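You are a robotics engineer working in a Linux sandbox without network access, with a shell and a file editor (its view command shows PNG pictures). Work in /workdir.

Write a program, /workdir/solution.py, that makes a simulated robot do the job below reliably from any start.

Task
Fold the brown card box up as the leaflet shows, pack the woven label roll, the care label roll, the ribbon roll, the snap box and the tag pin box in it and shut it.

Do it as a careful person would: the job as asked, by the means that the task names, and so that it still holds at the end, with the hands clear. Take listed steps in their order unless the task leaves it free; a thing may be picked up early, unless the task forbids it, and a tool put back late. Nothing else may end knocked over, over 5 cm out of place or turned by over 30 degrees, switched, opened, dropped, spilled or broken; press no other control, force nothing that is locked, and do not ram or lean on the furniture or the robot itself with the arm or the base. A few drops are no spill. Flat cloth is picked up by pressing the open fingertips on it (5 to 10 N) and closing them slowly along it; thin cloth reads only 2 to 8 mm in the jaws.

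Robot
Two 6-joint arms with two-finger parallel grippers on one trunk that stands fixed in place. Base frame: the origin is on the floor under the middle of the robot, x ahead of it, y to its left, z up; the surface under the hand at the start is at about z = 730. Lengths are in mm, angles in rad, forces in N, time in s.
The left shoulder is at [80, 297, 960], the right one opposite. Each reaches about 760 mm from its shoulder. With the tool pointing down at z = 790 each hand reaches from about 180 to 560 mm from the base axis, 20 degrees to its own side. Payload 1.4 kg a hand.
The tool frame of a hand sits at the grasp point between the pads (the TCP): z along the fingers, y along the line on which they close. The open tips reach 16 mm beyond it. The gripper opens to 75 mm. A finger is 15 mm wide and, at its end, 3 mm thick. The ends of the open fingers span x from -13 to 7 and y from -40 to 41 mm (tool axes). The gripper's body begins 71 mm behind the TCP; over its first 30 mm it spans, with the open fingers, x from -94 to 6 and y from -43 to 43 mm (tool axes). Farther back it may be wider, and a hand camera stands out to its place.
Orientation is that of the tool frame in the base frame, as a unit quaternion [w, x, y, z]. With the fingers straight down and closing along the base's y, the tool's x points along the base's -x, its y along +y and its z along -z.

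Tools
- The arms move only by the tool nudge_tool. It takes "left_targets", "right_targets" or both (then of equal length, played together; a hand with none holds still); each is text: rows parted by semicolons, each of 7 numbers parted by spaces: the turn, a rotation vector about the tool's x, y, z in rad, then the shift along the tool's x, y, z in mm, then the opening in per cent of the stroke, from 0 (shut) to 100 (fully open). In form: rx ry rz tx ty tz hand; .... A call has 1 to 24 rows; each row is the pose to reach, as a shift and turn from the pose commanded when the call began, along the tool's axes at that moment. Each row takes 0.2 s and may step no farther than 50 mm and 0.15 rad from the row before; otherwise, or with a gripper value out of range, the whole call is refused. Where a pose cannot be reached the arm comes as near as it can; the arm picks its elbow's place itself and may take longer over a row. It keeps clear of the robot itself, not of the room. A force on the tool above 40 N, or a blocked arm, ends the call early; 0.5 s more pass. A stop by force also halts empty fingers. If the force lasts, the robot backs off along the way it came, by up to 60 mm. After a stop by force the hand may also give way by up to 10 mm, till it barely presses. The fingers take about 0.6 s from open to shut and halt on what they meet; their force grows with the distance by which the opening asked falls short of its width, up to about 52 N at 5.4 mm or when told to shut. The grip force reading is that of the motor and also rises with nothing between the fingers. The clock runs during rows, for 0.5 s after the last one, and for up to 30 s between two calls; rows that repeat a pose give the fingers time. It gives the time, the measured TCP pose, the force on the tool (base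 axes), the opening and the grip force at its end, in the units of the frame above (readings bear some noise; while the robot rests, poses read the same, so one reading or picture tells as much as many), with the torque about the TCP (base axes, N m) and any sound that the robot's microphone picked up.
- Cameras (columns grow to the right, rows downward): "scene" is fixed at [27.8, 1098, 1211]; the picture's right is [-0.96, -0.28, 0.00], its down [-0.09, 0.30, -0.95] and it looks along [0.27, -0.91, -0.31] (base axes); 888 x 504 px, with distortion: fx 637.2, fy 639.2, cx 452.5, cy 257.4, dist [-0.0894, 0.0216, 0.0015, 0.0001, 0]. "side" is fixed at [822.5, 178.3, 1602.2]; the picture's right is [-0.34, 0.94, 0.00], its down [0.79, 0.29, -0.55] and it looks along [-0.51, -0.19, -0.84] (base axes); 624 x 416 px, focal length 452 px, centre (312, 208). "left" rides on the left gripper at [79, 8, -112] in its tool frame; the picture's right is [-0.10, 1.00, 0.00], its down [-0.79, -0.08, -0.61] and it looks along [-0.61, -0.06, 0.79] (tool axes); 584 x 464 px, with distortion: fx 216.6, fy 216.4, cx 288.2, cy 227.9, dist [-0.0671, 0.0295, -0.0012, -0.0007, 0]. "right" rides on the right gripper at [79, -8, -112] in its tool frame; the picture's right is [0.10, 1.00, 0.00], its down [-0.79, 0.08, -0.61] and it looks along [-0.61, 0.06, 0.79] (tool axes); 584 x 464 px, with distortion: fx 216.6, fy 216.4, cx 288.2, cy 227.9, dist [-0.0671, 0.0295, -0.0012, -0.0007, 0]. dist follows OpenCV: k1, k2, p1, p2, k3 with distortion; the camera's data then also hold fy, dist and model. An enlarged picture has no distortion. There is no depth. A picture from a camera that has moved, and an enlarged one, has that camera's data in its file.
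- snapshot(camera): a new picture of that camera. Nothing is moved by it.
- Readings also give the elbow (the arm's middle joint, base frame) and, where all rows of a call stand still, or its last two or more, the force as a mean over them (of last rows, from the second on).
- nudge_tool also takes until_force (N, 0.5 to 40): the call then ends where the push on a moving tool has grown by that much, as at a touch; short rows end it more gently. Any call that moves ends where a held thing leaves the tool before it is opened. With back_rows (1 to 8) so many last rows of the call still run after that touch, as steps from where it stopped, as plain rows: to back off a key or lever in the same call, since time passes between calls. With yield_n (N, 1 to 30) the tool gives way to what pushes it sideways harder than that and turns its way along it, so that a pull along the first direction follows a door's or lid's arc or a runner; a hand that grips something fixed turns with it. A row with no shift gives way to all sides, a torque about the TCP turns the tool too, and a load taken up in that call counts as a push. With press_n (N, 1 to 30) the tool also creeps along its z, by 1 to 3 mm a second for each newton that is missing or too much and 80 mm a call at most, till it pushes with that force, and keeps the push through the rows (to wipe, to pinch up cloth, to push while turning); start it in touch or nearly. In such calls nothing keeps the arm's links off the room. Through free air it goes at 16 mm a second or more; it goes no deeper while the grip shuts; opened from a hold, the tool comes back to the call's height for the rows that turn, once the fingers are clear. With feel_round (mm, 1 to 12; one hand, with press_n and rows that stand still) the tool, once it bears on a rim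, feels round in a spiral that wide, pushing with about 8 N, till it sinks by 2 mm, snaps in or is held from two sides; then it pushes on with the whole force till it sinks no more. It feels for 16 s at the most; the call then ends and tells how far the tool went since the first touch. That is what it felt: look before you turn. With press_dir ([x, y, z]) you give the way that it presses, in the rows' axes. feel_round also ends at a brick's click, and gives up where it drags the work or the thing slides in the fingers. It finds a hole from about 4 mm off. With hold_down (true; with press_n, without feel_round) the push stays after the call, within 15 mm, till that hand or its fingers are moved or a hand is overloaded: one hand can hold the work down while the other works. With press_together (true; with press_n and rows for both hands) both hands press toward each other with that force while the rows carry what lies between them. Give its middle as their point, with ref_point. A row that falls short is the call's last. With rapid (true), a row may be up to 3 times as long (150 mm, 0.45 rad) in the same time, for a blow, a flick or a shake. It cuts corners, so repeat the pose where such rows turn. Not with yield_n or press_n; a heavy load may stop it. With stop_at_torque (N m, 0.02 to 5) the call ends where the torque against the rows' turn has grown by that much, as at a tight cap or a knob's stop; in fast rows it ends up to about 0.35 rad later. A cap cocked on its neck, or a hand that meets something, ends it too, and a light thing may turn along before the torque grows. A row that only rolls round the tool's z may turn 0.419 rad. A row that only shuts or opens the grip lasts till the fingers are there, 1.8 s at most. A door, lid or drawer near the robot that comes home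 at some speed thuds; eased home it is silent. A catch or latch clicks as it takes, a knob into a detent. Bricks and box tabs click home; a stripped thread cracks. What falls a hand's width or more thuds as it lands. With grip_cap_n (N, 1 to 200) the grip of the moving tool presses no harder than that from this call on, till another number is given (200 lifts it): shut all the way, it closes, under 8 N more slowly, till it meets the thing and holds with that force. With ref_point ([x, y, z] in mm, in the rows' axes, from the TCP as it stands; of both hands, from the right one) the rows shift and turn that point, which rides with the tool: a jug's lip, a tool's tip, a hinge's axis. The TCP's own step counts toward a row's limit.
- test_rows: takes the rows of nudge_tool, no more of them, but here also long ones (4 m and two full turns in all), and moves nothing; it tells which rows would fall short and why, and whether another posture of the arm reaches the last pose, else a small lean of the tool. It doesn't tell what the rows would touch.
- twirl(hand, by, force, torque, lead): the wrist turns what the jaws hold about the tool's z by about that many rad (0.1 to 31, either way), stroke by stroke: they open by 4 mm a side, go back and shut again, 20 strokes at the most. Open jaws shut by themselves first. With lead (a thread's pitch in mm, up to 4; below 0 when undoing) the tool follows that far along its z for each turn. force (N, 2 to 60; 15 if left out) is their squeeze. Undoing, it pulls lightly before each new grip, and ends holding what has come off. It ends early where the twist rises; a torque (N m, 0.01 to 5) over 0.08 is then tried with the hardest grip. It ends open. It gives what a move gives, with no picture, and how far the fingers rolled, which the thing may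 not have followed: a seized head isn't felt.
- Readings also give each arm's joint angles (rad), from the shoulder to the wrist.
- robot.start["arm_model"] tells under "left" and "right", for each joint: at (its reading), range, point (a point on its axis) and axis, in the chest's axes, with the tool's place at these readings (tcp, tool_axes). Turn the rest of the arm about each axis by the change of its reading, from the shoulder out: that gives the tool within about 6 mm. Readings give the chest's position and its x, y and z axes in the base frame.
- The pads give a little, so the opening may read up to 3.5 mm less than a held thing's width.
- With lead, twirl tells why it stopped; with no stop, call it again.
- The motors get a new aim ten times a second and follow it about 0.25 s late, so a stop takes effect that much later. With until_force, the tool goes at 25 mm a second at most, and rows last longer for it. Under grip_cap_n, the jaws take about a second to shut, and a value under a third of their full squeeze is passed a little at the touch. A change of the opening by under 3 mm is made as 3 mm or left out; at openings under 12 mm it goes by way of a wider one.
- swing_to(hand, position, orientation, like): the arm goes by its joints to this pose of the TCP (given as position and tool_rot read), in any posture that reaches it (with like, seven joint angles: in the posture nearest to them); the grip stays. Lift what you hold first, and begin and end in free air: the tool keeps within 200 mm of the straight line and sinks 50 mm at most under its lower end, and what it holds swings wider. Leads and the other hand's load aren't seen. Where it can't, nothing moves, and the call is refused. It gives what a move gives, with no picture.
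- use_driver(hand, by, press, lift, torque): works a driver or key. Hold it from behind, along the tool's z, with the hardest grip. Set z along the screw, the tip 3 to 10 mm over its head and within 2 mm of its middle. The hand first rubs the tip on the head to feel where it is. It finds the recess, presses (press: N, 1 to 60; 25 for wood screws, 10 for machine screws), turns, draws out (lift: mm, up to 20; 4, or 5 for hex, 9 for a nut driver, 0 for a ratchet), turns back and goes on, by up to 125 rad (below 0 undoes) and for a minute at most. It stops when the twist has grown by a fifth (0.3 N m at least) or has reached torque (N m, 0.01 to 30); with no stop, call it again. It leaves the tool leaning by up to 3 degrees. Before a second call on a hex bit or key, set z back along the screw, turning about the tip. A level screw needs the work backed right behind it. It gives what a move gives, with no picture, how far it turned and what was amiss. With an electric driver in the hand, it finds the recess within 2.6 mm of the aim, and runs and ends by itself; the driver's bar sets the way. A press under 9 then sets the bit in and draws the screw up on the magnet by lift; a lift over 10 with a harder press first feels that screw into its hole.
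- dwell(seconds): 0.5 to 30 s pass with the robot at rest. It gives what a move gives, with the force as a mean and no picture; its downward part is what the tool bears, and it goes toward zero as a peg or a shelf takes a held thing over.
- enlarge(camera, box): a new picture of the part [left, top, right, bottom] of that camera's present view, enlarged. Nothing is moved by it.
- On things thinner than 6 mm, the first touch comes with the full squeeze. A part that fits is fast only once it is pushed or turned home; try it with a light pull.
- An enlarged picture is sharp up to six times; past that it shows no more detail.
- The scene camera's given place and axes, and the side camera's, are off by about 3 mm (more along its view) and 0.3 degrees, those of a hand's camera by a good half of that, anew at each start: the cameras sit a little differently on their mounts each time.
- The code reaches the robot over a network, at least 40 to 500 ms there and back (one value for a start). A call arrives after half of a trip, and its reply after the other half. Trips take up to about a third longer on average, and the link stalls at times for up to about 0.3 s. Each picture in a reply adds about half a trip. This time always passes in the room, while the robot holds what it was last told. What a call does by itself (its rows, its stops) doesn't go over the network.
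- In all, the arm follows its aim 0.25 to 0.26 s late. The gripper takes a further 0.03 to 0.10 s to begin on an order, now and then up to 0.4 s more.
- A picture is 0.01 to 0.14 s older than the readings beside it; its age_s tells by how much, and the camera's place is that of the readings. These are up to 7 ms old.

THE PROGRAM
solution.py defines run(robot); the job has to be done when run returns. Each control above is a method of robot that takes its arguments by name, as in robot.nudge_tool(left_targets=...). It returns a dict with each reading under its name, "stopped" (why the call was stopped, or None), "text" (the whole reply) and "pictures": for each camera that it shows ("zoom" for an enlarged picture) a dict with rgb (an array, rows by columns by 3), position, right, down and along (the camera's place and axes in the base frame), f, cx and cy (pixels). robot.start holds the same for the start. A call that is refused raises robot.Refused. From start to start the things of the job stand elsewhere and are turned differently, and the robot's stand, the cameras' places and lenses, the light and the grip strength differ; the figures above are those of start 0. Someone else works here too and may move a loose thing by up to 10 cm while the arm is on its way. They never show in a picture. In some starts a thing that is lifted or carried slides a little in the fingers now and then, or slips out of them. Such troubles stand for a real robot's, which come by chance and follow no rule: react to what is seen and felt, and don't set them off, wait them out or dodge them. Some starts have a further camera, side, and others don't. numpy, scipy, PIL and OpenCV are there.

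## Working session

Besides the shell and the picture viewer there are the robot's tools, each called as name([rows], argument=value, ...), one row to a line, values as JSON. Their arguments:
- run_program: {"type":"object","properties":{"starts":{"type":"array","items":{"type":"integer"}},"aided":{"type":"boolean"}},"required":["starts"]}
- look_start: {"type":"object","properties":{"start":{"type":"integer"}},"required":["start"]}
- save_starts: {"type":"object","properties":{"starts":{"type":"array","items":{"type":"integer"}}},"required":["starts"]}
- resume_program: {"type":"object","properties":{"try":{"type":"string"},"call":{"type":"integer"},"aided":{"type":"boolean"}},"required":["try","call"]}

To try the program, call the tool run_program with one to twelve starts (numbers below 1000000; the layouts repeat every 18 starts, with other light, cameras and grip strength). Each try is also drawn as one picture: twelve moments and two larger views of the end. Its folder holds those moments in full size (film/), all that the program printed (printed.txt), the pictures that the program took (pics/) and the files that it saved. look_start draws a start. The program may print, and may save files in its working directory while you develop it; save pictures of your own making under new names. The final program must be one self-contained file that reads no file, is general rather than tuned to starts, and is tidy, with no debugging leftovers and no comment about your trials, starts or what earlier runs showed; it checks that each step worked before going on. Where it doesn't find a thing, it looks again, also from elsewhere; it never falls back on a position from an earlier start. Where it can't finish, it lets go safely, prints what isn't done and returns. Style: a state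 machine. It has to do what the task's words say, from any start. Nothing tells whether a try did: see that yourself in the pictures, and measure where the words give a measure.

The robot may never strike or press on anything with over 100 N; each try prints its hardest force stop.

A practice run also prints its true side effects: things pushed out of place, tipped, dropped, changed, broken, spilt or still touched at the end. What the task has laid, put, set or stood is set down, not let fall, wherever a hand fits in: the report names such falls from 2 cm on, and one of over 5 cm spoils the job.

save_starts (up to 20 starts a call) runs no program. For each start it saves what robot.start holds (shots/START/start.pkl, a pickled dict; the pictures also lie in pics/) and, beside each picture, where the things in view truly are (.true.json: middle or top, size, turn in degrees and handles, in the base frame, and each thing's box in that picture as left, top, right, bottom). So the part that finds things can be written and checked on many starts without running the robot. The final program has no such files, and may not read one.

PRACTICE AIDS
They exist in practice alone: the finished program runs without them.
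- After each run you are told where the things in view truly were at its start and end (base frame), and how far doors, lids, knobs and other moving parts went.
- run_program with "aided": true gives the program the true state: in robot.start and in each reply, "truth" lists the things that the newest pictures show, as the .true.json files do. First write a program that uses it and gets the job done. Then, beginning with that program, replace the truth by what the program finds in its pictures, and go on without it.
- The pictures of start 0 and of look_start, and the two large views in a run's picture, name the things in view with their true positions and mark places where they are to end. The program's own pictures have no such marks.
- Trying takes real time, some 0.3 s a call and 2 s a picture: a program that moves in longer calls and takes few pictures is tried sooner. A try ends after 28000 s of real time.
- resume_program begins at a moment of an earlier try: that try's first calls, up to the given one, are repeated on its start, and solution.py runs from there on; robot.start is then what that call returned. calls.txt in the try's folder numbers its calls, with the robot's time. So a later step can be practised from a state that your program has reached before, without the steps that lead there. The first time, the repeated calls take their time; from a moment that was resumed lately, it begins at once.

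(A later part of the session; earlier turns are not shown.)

run_program(starts=[4,9])

```text
start 4: the program crashed; ended at 210 s after 88 calls; force stops 0; side effects: none; picture: runs/012_start4/film.png
truly, at the start (base frame, mm): brown card box middle [379.0, 28.0, 731.0], turned 177.0 degrees; woven label roll middle [491.0, -284.0, 739.0], turned 12.0 degrees; brown card box inside top [379.0, 26.0, 733.0], turned 177.0 degrees; care label roll middle [602.0, -163.0, 740.0], turned -83.0 degrees; ribbon roll middle [576.0, 24.0, 738.0], turned -171.0 degrees; snap box middle [693.0, 242.0, 740.0], turned 122.0 degrees; tag pin box middle [600.0, 123.0, 740.0], turned -125.0 degrees; brown card box wall top middle [384.0, 143.0, 731.0], turned to -0.0 degrees (shut 90.0, open 0.0); brown card box inner wall middle [386.0, 168.0, 731.0], turned to 0.0 degrees (shut 90.0, open 0.0); brown card box front wall middle [383.0, 117.0, 731.0], turned to -0.0 degrees (shut 90.0, open 0.0); brown card box right front ear middle [264.0, 125.0, 731.0], turned to -0.0 degrees (shut 90.0, open 0.0); brown card box left front ear middle [502.0, 114.0, 731.0], turned to -0.0 degrees (shut 90.0, open 0.0); brown card box right side middle [260.0, 33.0, 731.0], turned to 0.0 degrees (shut 90.0, open 0.0); brown card box left side middle [498.0, 22.0, 731.0], turned to 0.0 degrees (shut 90.0, open 0.0); brown card box back wall middle [375.0, -62.0, 731.0], turned to -0.0 degrees (shut 90.0, open 0.0); brown card box right back ear middle [256.0, -56.0, 731.0], turned to 0.0 degrees (shut 90.0, open 0.0)
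truly, at the end (base frame, mm): brown card box middle [379.0, 28.0, 731.0], turned 177.0 degrees; woven label roll middle [491.0, -284.0, 739.0], turned 12.0 degrees; brown card box inside top [379.0, 26.0, 733.0], turned 177.0 degrees; care label roll middle [602.0, -163.0, 740.0], turned -83.0 degrees; ribbon roll middle [576.0, 24.0, 738.0], turned -171.0 degrees; snap box middle [693.0, 242.0, 740.0], turned 122.0 degrees; tag pin box middle [600.0, 123.0, 740.0], turned -125.0 degrees; brown card box inner wall middle [386.0, 168.0, 731.0], turned to 0.0 degrees (shut 90.0, open 0.0); brown card box left front ear middle [502.0, 114.0, 731.0], turned to -0.0 degrees (shut 90.0, open 0.0); brown card box wall top middle [384.0, 143.0, 731.0], turned to -0.0 degrees (shut 90.0, open 0.0); brown card box front wall middle [383.0, 117.0, 731.0], turned to -0.0 degrees (shut 90.0, open 0.0); brown card box lid flap middle [367.0, -225.0, 731.0], turned to 0.0 degrees (shut 90.0, open 0.0); brown card box right lid wing middle [262.0, -143.0, 731.0], turned to 0.0 degrees (shut 90.0, open 0.0); brown card box lid middle [371.0, -146.0, 731.0], turned to -0.0 degrees (shut 90.0, open 0.0); brown card box left side middle [498.0, 22.0, 731.0], turned to 0.0 degrees (shut 90.0, open 0.0); small square tray middle [370.0, 410.0, 741.0], turned -90.0 degrees
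truly, parts that move: brown card box wall top turns from 90 (shut) to 0 (open) degrees: -0 at the start, -0 to -0 on the way, -0 at the end; brown card box inner wall turns from 90 (shut) to 0 (open) degrees: 0 at the start, 0 to 0 on the way, 0 at the end; brown card box front wall turns from 90 (shut) to 0 (open) degrees: -0 at the start, -0 to -0 on the way, -0 at the end; brown card box right front ear turns from 90 (shut) to 0 (open) degrees: -0 at the start, -0 to -0 on the way, -0 at the end; brown card box left front ear turns from 90 (shut) to 0 (open) degrees: -0 at the start, -0 to -0 on the way, -0 at the end; brown card box right side turns from 90 (shut) to 0 (open) degrees: 0 at the start, 0 to 0 on the way, 0 at the end; brown card box left side turns from 90 (shut) to 0 (open) degrees: 0 at the start, 0 to 0 on the way, 0 at the end; brown card box back wall turns from 90 (shut) to 0 (open) degrees: -0 at the start, -0 to -0 on the way, -0 at the end
   ! 88 ["right hand out of reach, approached as far as the arm can: row 4 (row 4: the arm would meet the robot's body; short by 8.0 mm and 0.017 rad)"]
Traceback (most recent call last):
  File "solution.py", line 23, in run
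    g.play(P,hold=1);rec('small',{h:g.des[h]-q0[h] for h in HANDS})
    ~~~~~~^^^^^^^^^^
  File "/workdir/dev/core.py", line 145, in play
    return s.send(poses,grips,**kw)
           ~~~~~~^^^^^^^^^^^^^^^^^^
  File "/workdir/dev/core.py", line 131, in send
    if r['stopped'] or any('out of reach' in k for k in r): raise Short(str(odd))
                                                            ^^^^^^^^^^^^^^^^^^^^^
core.Short: ["right hand out of reach, approached as far as the arm can: row 4 (row 4: the arm would meet the robot's body; short by 8.0 mm and 0.017 rad)"]

start 9: the program crashed; ended at 202 s after 88 calls; force stops 0; side effects: none; picture: runs/012_start9/film.png
truly, at the start (base frame, mm): brown card box middle [417.0, 162.0, 731.0], turned 155.0 degrees; woven label roll middle [667.0, -96.0, 739.0], turned -137.0 degrees; brown card box inside top [416.0, 160.0, 733.0], turned 155.0 degrees; care label roll middle [659.0, 0.0, 740.0], turned 82.0 degrees; ribbon roll middle [518.0, -154.0, 738.0], turned 57.0 degrees; snap box middle [638.0, 89.0, 740.0], turned 14.0 degrees; tag pin box middle [667.0, 269.0, 740.0], turned 68.0 degrees; brown card box lid flap middle [309.0, -67.0, 731.0], turned to 0.0 degrees (shut 90.0, open 0.0); brown card box lid middle [343.0, 5.0, 731.0], turned to -0.0 degrees (shut 90.0, open 0.0); brown card box right lid wing middle [244.0, 49.0, 731.0], turned to 0.0 degrees (shut 90.0, open 0.0); brown card box right side middle [309.0, 212.0, 731.0], turned to 0.0 degrees (shut 90.0, open 0.0); brown card box right front ear middle [348.0, 295.0, 731.0], turned to -0.0 degrees (shut 90.0, open 0.0); brown card box back wall middle [379.0, 81.0, 731.0], turned to -0.0 degrees (shut 90.0,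 open 0.0); brown card box right back ear middle [272.0, 132.0, 731.0], turned to 0.0 degrees (shut 90.0, open 0.0); brown card box left lid wing middle [440.0, -44.0, 731.0], turned to 0.0 degrees (shut 90.0, open 0.0); brown card box front wall middle [455.0, 242.0, 731.0], turned to -0.0 degrees (shut 90.0, open 0.0)
truly, at the end (base frame, mm): brown card box middle [417.0, 162.0, 731.0], turned 155.0 degrees; woven label roll middle [667.0, -96.0, 739.0], turned -137.0 degrees; brown card box inside top [416.0, 160.0, 733.0], turned 155.0 degrees; care label roll middle [659.0, 0.0, 740.0], turned 82.0 degrees; ribbon roll middle [518.0, -154.0, 738.0], turned 57.0 degrees; snap box middle [638.0, 89.0, 740.0], turned 14.0 degrees; tag pin box middle [667.0, 269.0, 740.0], turned 68.0 degrees; brown card box front wall middle [455.0, 242.0, 731.0], turned to -0.0 degrees (shut 90.0, open 0.0); brown card box wall top middle [466.0, 266.0, 731.0], turned to -0.0 degrees (shut 90.0, open 0.0); brown card box inner wall middle [477.0, 289.0, 731.0], turned to 0.0 degrees (shut 90.0, open 0.0); brown card box left front ear middle [564.0, 194.0, 731.0], turned to -0.0 degrees (shut 90.0, open 0.0); brown card box left side middle [525.0, 111.0, 731.0], turned to 0.0 degrees (shut 90.0, open 0.0); brown card box right front ear middle [348.0, 295.0, 731.0], turned to -0.0 degrees (shut 90.0, open 0.0); brown card box right side middle [309.0, 212.0, 731.0], turned to 0.0 degrees (shut 90.0, open 0.0); brown card box back wall middle [379.0, 81.0, 731.0], turned to -0.0 degrees (shut 90.0, open 0.0); brown card box left back ear middle [487.0, 31.0, 731.0], turned to 0.0 degrees (shut 90.0, open 0.0)
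truly, parts that move: brown card box lid flap turns from 90 (shut) to 0 (open) degrees: 0 at the start, 0 to 0 on the way, 0 at the end; brown card box lid turns from 90 (shut) to 0 (open) degrees: -0 at the start, -0 to -0 on the way, -0 at the end; brown card box right lid wing turns from 90 (shut) to 0 (open) degrees: 0 at the start, 0 to 0 on the way, 0 at the end; brown card box right side turns from 90 (shut) to 0 (open) degrees: 0 at the start, 0 to 0 on the way, 0 at the end; brown card box right front ear turns from 90 (shut) to 0 (open) degrees: -0 at the start, -0 to -0 on the way, -0 at the end; brown card box back wall turns from 90 (shut) to 0 (open) degrees: -0 at the start, -0 to -0 on the way, -0 at the end; brown card box right back ear turns from 90 (shut) to 0 (open) degrees: 0 at the start, 0 to 0 on the way, 0 at the end; brown card box left lid wing turns from 90 (shut) to 0 (open) degrees: 0 at the start, 0 to 0 on the way, 0 at the end
   ! 88 ["right hand out of reach, approached as far as the arm can: row 4 (row 4: the arm would meet the robot's body; short by 9.0 mm and 0.017 rad)", 'the right forearm leant on something, up to 8 N']
Traceback (most recent call last):
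  File "solution.py", line 23, in run
    g.play(P,hold=1);rec('small',{h:g.des[h]-q0[h] for h in HANDS})
    ~~~~~~^^^^^^^^^^
  File "/workdir/dev/core.py", line 145, in play
    return s.send(poses,grips,**kw)
           ~~~~~~^^^^^^^^^^^^^^^^^^
  File "/workdir/dev/core.py", line 131, in send
    if r['stopped'] or any('out of reach' in k for k in r): raise Short(str(odd))
                                                            ^^^^^^^^^^^^^^^^^^^^^
core.Short: ["right hand out of reach, approached as far as the arm can: row 4 (row 4: the arm would meet the robot's body; short by 9.0 mm and 0.017 rad)", 'the right forearm leant on something, up to 8 N']
```

```bash
cd /workdir; ls; wc -l dev/*.py; cat solution.py
```

```text
dev
mont.py
pics
runs
shots
solution.py
start0
v
  186 dev/core.py
   42 dev/dry.py
   44 dev/kin.py
   40 dev/selfcoll_fit.py
  157 dev/vis.py
   28 dev/xp.py
  497 total
import sys;sys.path.insert(0,'/workdir/dev')
from xp import *
import core
def run(robot):
    g=begin(robot);rng=np.random.default_rng(0);log=[]
    def rnd(h):
        s=SGN[h]
        while True:
            T=tool([rng.uniform(300,580),-s*rng.uniform(170,300),rng.uniform(820,850)],[rng.uniform(-.2,.7),rng.uniform(-.5,.5),-1],Rz(rng.uniform(-1,1))@[-1,0,0])
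            if margin(ik(h,T))>.2 and ik(h,T)[2]>.55: return T
    def rec(tag,dq):
        for h in HANDS: log.append((h,tag,dq[h],g.des[h].copy(),ik(h,g.cmd[h]),g.q(h),g.sgn[h].copy(),g.r[h+'_contact_force']))
    for i in range(16):
        q0=dict(g.des);g.play({h:g.joints(h,rnd(h),0) for h in HANDS},hold=1);rec('big',{h:g.des[h]-q0[h] for h in HANDS})
        for k in range(4):
            q0=dict(g.des);P={}
            for h in HANDS:
                while True:
                    T=g.aim(h);T[:3,3]+=unit(rng.normal(size=3))*rng.uniform(15,40);T[:3,:3]=vr(rng.normal(size=3)*.04)@T[:3,:3]
                    q=g.B.motor(h,T)
                    if margin(q)>.1 and q[2]>.45 and tip(T)[2]>790: break
                P[h]=g.line(h,[T],speed=40)
            g.play(P,hold=1);rec('small',{h:g.des[h]-q0[h] for h in HANDS})
        A=[[1.5,-1.4,1.3,-1.2,1.1,-1,.9,-.8,.6,-.4,0,0],[1.6,1.6,-1.4,-1.4,1.2,1.2,-1,-1,.8,.8,-.6,-.6,0,0]][i%2]
        g.send({h:[fk(h,g.des[h]+a*FRICTION*[1,1,-1,1,1,1]) for a in A] for h in HANDS},{h:[0]*len(A) for h in HANDS})
        for h in HANDS: g.sgn[h]*=0
        rec('dith%d'%(i%2),{h:np.zeros(6) for h in HANDS})
    pickle.dump(log,open('log.pkl','wb'))
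```

```bash
cd /workdir; cat dev/kin.py dev/vis.py
```

```text
import numpy as np
from scipy.spatial.transform import Rotation as Rot
SGN={'left':-1.0,'right':1.0}
LO=np.array([-2.583,-1.536,0.035,-1.536,0.035,-2.059]);HI=np.array([3.019,2.059,3.054,1.536,3.107,2.059])
def Rx(a): c,s=np.cos(a),np.sin(a); return np.array([[1,0,0],[0,c,-s],[0,s,c]])
def Ry(a): c,s=np.cos(a),np.sin(a); return np.array([[c,0,s],[0,1,0],[-s,0,c]])
def Rz(a): c,s=np.cos(a),np.sin(a); return np.array([[c,-s,0],[s,c,0],[0,0,1]])
def T_(R=np.eye(3),p=(0,0,0)):
    T=np.eye(4);T[:3,:3]=R;T[:3,3]=p;return T
def inv(T): return T_(T[:3,:3].T,-T[:3,:3].T@T[:3,3])
DOWN=np.diag([-1.,1,-1])
def chain(h,q):
    s=SGN[h];Z=Rz(s*q[0]);b=np.array([60,-s*300,960.])
    sh=b+Z@[20,0,0];el=sh+Z@Ry(q[1])@[0,0,264];w4=el+Z@Ry(q[1]+q[2]-0.24)@[0,0,252.24]
    R0=Z@Ry(q[1]+q[2]+q[3]);W=w4+R0@[0,0,74]
    R=R0@Rx(s*(q[4]-np.pi/2))@Rz(s*q[5]);p=W+R@[44,0,166.3]
    pts=[b,sh,el,w4,W,W];ax=[np.array([0,0,s]),Z[:,1],Z[:,1],Z[:,1],s*R0[:,0],s*R[:,2]]
    return T_(R,p),np.array(pts),np.array(ax)
def fk(h,q): return chain(h,q)[0]
def jac(h,q):
    T,P,A=chain(h,q); return np.r_[np.cross(A,T[:3,3]-P).T,A.T]
def ik(h,T):
    s=SGN[h];R=T[:3,:3];W=T[:3,3]-R@[44,0,166.3]-[60,-s*300,960.]
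    yaw=np.arctan2(W[1],W[0]);M=Rz(-yaw)@R;z=M[:,2]
    pit=np.arctan2(z[0],z[2]); pit=(pit+np.pi/4)%(2*np.pi)-np.pi/4
    a5=-np.arcsin(np.clip(z[1],-1,1));N=Rx(-a5)@Ry(-pit)@M;a6=np.arctan2(N[1,0],N[0,0])
    r=np.hypot(W[0],W[1])-20-74*np.sin(pit);hh=W[2]-74*np.cos(pit)
    c=(r*r+hh*hh-264**2-252.24**2)/(2*264*252.24)
    if abs(c)>1: return None
    e=np.arccos(c);q1=np.arctan2(r,hh)-np.arctan2(252.24*np.sin(e),264+252.24*c);q2=e+0.24
    return np.array([s*yaw,q1,q2,pit-q1-q2,np.pi/2+s*a5,s*a6])
def margin(q): return -9 if q is None else min((q-LO).min(),(HI-q).min())
def readT(r,h):
    w=r[h+'_tool_rot'];return T_(Rot.from_quat([w[1],w[2],w[3],w[0]]).as_matrix(),r[h+'_position'])
def readq(r,h): return np.delete(np.array(r[h+'_joint angles']),2)
def quat(R): x=Rot.from_matrix(R).as_quat(); return [float(x[3]),float(x[0]),float(x[1]),float(x[2])]
def rv(R): return Rot.from_matrix(R).as_rotvec()
def vr(v): return Rot.from_rotvec(v).as_matrix()
def interp(A,B,t): return T_(A[:3,:3]@vr(t*rv(A[:3,:3].T@B[:3,:3])),A[:3,3]+t*(B[:3,3]-A[:3,3]))
def rowtext(C,Ts,g):
    out=[]
    for i,T in enumerate(Ts):
        D=inv(C)@T; out.append(' '.join('%.5f'%v for v in rv(D[:3,:3]))+' '+' '.join('%.2f'%v for v in D[:3,3])+' %.1f'%(g[i] if np.ndim(g) else g))
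    return '; '.join(out)
import cv2,numpy as np
from kin import *
TH=3.0
def mir(P): return [(-x,y) for x,y in P]
_side=[(96.5,-63.5),(141.7,-63.5),(141.7,63.5),(96.5,63.5)]
_fe=[(99.5,-63.3),(99.5,-122),(129.5,-122),(139.7,-102),(139.7,-63.3)]
_be=[(139.7,63.3),(139.7,95),(129.5,115.5),(99.5,115.5),(99.5,63.3)]
_wing=[(92.5,117.7),(99,118.5),(107,124),(115,133),(122,144),(129,158),(129,213.5),(92.5,227.7)]
# name: parent, hinge point, hinge axis, outline
PANELS={
 'floor':(None,None,None,[(-96.5,-66.5),(96.5,-66.5),(96.5,66.5),(-96.5,66.5)]),
 'sideR':('floor',(96.5,0),(0,-1),_side),'sideL':('floor',(-96.5,0),(0,1),mir(_side)[::-1]),
 'earFR':('sideR',(0,-63.3),(-1,0),_fe),'earFL':('sideL',(0,-63.3),(-1,0),mir(_fe)[::-1]),
 'earBR':('sideR',(0,63.3),(1,0),_be),'earBL':('sideL',(0,63.3),(1,0),mir(_be)[::-1]),
 'front':('floor',(0,-66.5),(-1,0),[(-98,-111.5),(98,-111.5),(98,-72),(96.5,-66.5),(-96.5,-66.5),(-98,-72)]),
 'top':('front',(0,-111.5),(-1,0),[(-93.5,-118.2),(93.5,-118.2),(93.5,-111.5),(-93.5,-111.5)]),
 'inner':('top',(0,-118.2),(-1,0),[(-93.5,-118.2),(-91,-162),(-71,-162),(-69,-165),(-37.5,-165),(-35,-162),(35,-162),(37.5,-165),(69,-165),(71,-162),(91,-162),(93.5,-118.2)]),
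 'back':('floor',(0,66.5),(1,0),[(-96.5,66.5),(96.5,66.5),(96.5,111.6),(-96.5,111.6)]),
 'lid':('back',(0,111.6),(1,0),[(-92.5,111.6),(92.5,111.6),(92.5,234.6),(-92.5,234.6)]),
 'wingR':('lid',(92.5,0),(0,-1),_wing),'wingL':('lid',(-92.5,0),(0,1),mir(_wing)[::-1]),
 'flap':('lid',(0,234.6),(1,0),[(-87,234.6),(87,234.6),(75.5,271.3),(-75.5,271.3)]),
}
NAMES=list(PANELS)
TRUE={'right side':'sideR','left side':'sideL','right front ear':'earFR','left front ear':'earFL','right back ear':'earBR','left back ear':'earBL','front wall':'front','wall top':'top','inner wall':'inner','back wall':'back','lid':'lid','right lid wing':'wingR','left lid wing':'wingL','lid flap':'flap'}
def frames(ang):
    F={}
    for n,(par,p,a,_) in PANELS.items():
        if par is None: F[n]=np.eye(4);continue
        R=vr(np.r_[a,0]*np.radians(ang.get(n,0.)));c=np.r_[p,0.]
        F[n]=F[par]@T_(R,c-R@c)
    return F
def app(T,P): return np.asarray(P)@T[:3,:3].T+T[:3,3]
def camT(p): 
    R=np.stack([p['right'],p['down'],p['along']],1);u,_,v=np.linalg.svd(R);return T_(u@v,p['position'])
def proj(p,X):
    z=np.maximum(X[...,2],1e-3);x=X[...,0]/z;y=X[...,1]/z
    if 'dist' in p:
        k1,k2,p1,p2,k3=p['dist'];r2=np.minimum(x*x+y*y,9);g=1+r2*(k1+r2*(k2+r2*k3))
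        x,y=x*g+2*p1*x*y+p2*(r2+2*x*x),y*g+p1*(r2+2*y*y)+2*p2*x*y
    return np.stack([x*p['f']+p['cx'],y*p.get('fy',p['f'])+p['cy']],-1)
def rays(p,uv):
    uv=np.asarray(uv,float).reshape(-1,1,2);K=np.array([[p['f'],0,p['cx']],[0,p.get('fy',p['f']),p['cy']],[0,0,1]])
    x=cv2.undistortPointsIter(uv,K,np.array(p.get('dist',[0]*5),float),None,None,(3,30,1e-6)).reshape(-1,2)
    return np.c_[x,np.ones(len(x))]
def boxT(truth):
    b=[t for t in truth if t['name']=='brown card box'][0]
    return T_(Rz(np.radians(b['yaw'])),np.array(b['centre'])+[0,0,.5])
def draw(p,Tcb,ang,im=None,col=(0,255,0),s=1,z=1.5):
    im=cv2.resize(p['rgb'][...,::-1].copy(),None,fx=s,fy=s,interpolation=cv2.INTER_CUBIC) if im is None else im
    F=frames(ang)
    for n,(_,_,_,P) in PANELS.items():
        P=np.array(P,float);Q=np.concatenate([np.linspace(a,b,8) for a,b in zip(P,np.roll(P,-1,0))])
        X=app(Tcb@F[n],np.c_[Q,np.full(len(Q),z)]);u=(proj(p,X)+.5)*s-.5
        ok=(X[:,2]>10)&(np.abs(u).max(1)<5000)&(np.hypot(X[:,0],X[:,1])<2.2*X[:,2])
        for i in range(len(u)-1):
            if ok[i] and ok[i+1]: cv2.line(im,tuple((u[i]*16).astype(int).tolist()),tuple((u[i+1]*16).astype(int).tolist()),col,1,cv2.LINE_AA,4)
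    return im
def loadpic(f):
    import json
    p=json.load(open(f[:-4]+'.json'));p['rgb']=cv2.imread(f)[...,::-1].copy();return p

def chroma(rgb,blur=0.7):
    f=cv2.GaussianBlur(rgb.astype(np.float32),(0,0),blur)+2
    a=np.log(f[...,0]/f[...,1]);b=np.log(f[...,1]/f[...,2]);v=f.mean(2)
    return a,b,v
def greypoint(a,b,v):
    m=(v>70)&(v<245)
    H,ea,eb=np.histogram2d(a[m][::3],b[m][::3],bins=50,range=[[-.25,.25],[-.25,.25]])
    H=cv2.GaussianBlur(H,(0,0),1.5);i,j=np.unravel_index(H.argmax(),H.shape)
    return ea[i]+.005,eb[j]+.005
def cardmap(rgb,blur=0.7):
    a,b,v=chroma(rgb,blur);g=greypoint(a,b,v);a=a-g[0];b=b-g[1]
    t=(a*.165+b*.255)/.0923;d=(a*.255-b*.165)/.304
    return np.clip(t,0,1)*np.exp(-(d/.11)**4)*np.clip((2.4-t)*2,0,1),t,v

def _samples(step=5.0):
    S=[]
    for k,n in enumerate(NAMES):
        P=np.array(PANELS[n][3],float)
        area=np.sum(P[:,0]*np.roll(P[:,1],-1)-P[:,1]*np.roll(P[:,0],-1))
        for a,b in zip(P,np.roll(P,-1,0)):
            L=np.linalg.norm(b-a);e=(b-a)/L;m=max(1,int(round(L/step)))
            if L<4: continue
            for t in (np.arange(m)+.5)/m: S.append([k,*(a+t*(b-a)),*e,*(np.sign(area)*np.array([e[1],-e[0]]))])
    return np.array(S)
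SAMP=_samples()
def clipnear(X,z0=15):
    out=[]
    for a,b in zip(X,np.roll(X,-1,0)):
        if a[2]>=z0: out.append(a)
        if (a[2]>=z0)!=(b[2]>=z0): out.append(a+(b-a)*(z0-a[2])/(b[2]-a[2]))
    return np.array(out)
def polypix(p,X):
    X=clipnear(X)
    if len(X)<3: return None
    t=np.arange(10)[None,:,None]/10
    X=(X[:,None]*(1-t)+np.roll(X,-1,0)[:,None]*t).reshape(-1,3)
    return np.clip(proj(p,X),-4000,4000)
def rendermask(p,Tcb,F):
    M=np.zeros(p['rgb'].shape[:2],np.uint8)
    for n in NAMES:
        P=np.array(PANELS[n][3],float)
        for z in (-1.5,1.5):
            u=polypix(p,app(Tcb@F[n],np.c_[P,np.full(len(P),z)]))
            if u is not None: cv2.fillPoly(M,[(u*8).round().astype(np.int32)],1,shift=3)
    return M
def samp(im,u,border=0):
    u=np.asarray(u,np.float32);sh=u.shape[:-1];u=u.reshape(len(u),-1,2)
    return cv2.remap(im,u[...,0].copy(),u[...,1].copy(),cv2.INTER_LINEAR,borderMode=cv2.BORDER_CONSTANT,borderValue=border).reshape(sh)
def place(F,k,P):
    M=np.array([F[n] for n in NAMES])[k]
    return np.einsum('nij,nj->ni',M[:,:3,:3],P)+M[:,:3,3]
def prep(p):
    if 'card' in p: return
    c,t,v=cardmap(p['rgb']);p['card']=c;p['v']=v
    vm=np.median(v[c>.8]) if (c>.8).sum()>200 else np.median(v)
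    dark=((v<.62*vm)&(c<.5)).astype(np.uint8)
    dark=cv2.dilate(cv2.morphologyEx(dark,cv2.MORPH_OPEN,np.ones((5,5),np.uint8)),np.ones((7,7),np.uint8))
    p['free']=(1-dark).astype(np.float32)
def silhouette(p,Tcb,ang):
    F=frames(ang);k=SAMP[:,0].astype(int);n=len(k)
    mk=lambda xy,z:app(Tcb,place(F,k,np.c_[xy,np.full(n,z)]))
    X=mk(SAMP[:,1:3],0);u=proj(p,X)
    e=proj(p,mk(SAMP[:,1:3]+SAMP[:,3:5],0))-u;le=np.linalg.norm(e,axis=1)+1e-9;nr=np.c_[e[:,1],-e[:,0]]/le[:,None]
    nr*=np.where(((proj(p,mk(SAMP[:,1:3]+SAMP[:,5:7],0))-u)*nr).sum(1)<0,-1,1)[:,None]
    z=np.where(((proj(p,mk(SAMP[:,1:3],1.5))-u)*nr).sum(1)>0,1.5,-1.5)
    P=np.c_[SAMP[:,1:3],z];u=proj(p,app(Tcb,place(F,k,P)))
    H,W=p['rgb'].shape[:2];M=rendermask(p,Tcb,F).astype(np.float32)
    ok=(X[:,2]>20)&(u[:,0]>3)&(u[:,0]<W-4)&(u[:,1]>3)&(u[:,1]<H-4)&(np.hypot(X[:,0],X[:,1])<2.3*X[:,2])
    ok&=samp(M,u[:,None]+nr[:,None]*np.array([2.5,4,6])[None,:,None]).max(1)<.3
    return k[ok],P[ok],u[ok],nr[ok],np.clip(le[ok]*5/4,.2,1)
def search(p,u,nr,L):
    w=4;s=np.arange(-L-w,L+w+.01,.5);U=u[:,None]+nr[:,None]*s[None,:,None]
    c=samp(p['card'],U);fr=samp(p['free'],U)
    m=2*w;ker=np.r_[np.linspace(.4,1,m),0,-np.linspace(1,.4,m)];ker/=ker[:m].sum()
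    sc=cv2.filter2D(c,-1,ker[None].astype(np.float32))[:,m:-m];fr=cv2.erode(fr,np.ones((1,2*m+1),np.uint8))[:,m:-m];s=s[m:-m]
    sc=sc*(fr>.9);j=(sc*(1-.3*(s/L)**2)).argmax(1);i=np.arange(len(u));best=sc[i,j]
    jj=np.clip(j,1,len(s)-2);a,b,c_=sc[i,jj-1],sc[i,jj],sc[i,jj+1]
    d=s[jj]+.5*np.clip(.5*(a-c_)/np.minimum(a-2*b+c_,-1e-6),-1,1)
    return d,(best>.4)&(j==jj),fr[:,len(s)//2]>.9
def expT(x): return T_(vr(x[:3]),x[3:6])
def fitcam(p,Tcb0,ang,sig=(.06,8),Ls=(35,25,16,10,6,4,3),piv=(0,-15,145)):
    """camera correction only"""
    prep(p);x=np.zeros(6);Pv=T_(p=piv);W=np.r_[[1/sig[0]]*3,[1/sig[1]]*3]
    Tx=lambda x:Pv@inv(expT(x))@inv(Pv)@Tcb0
    F=frames(ang);q=0;cov=np.eye(6)
    for L in Ls:
        k,P,u,nr,wt=silhouette(p,Tx(x),ang)
        if len(k)<10: return Tx(x),0,0,cov
        d,ok,vis=search(p,u,nr,L);tg=u+nr*d[:,None];X=place(F,k,P)[ok];n=nr[ok];tg=tg[ok]
        f=lambda x:((proj(p,app(Tx(x),X))-tg)*n).sum(1)
        for it in range(4):
            r=f(x);J=np.stack([(f(x+np.eye(6)[i]*h)-r)/h for i,h in enumerate([1e-4]*3+[1e-2]*3)],1)
            sc=max(.7,L/(3+it));w=wt[ok]/(1+(r/sc)**2)**2/(sc*sc*4)
            A=J.T@(J*w[:,None])+np.diag(W*W);x=x-np.linalg.solve(A,J.T@(w*r)+W*W*x)
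        cov=np.linalg.inv(A);r=f(x)
    return Tx(x),(np.abs(r)<1.2).sum()/max(1,vis.sum()),(np.abs(r)<1.2).sum(),cov
```

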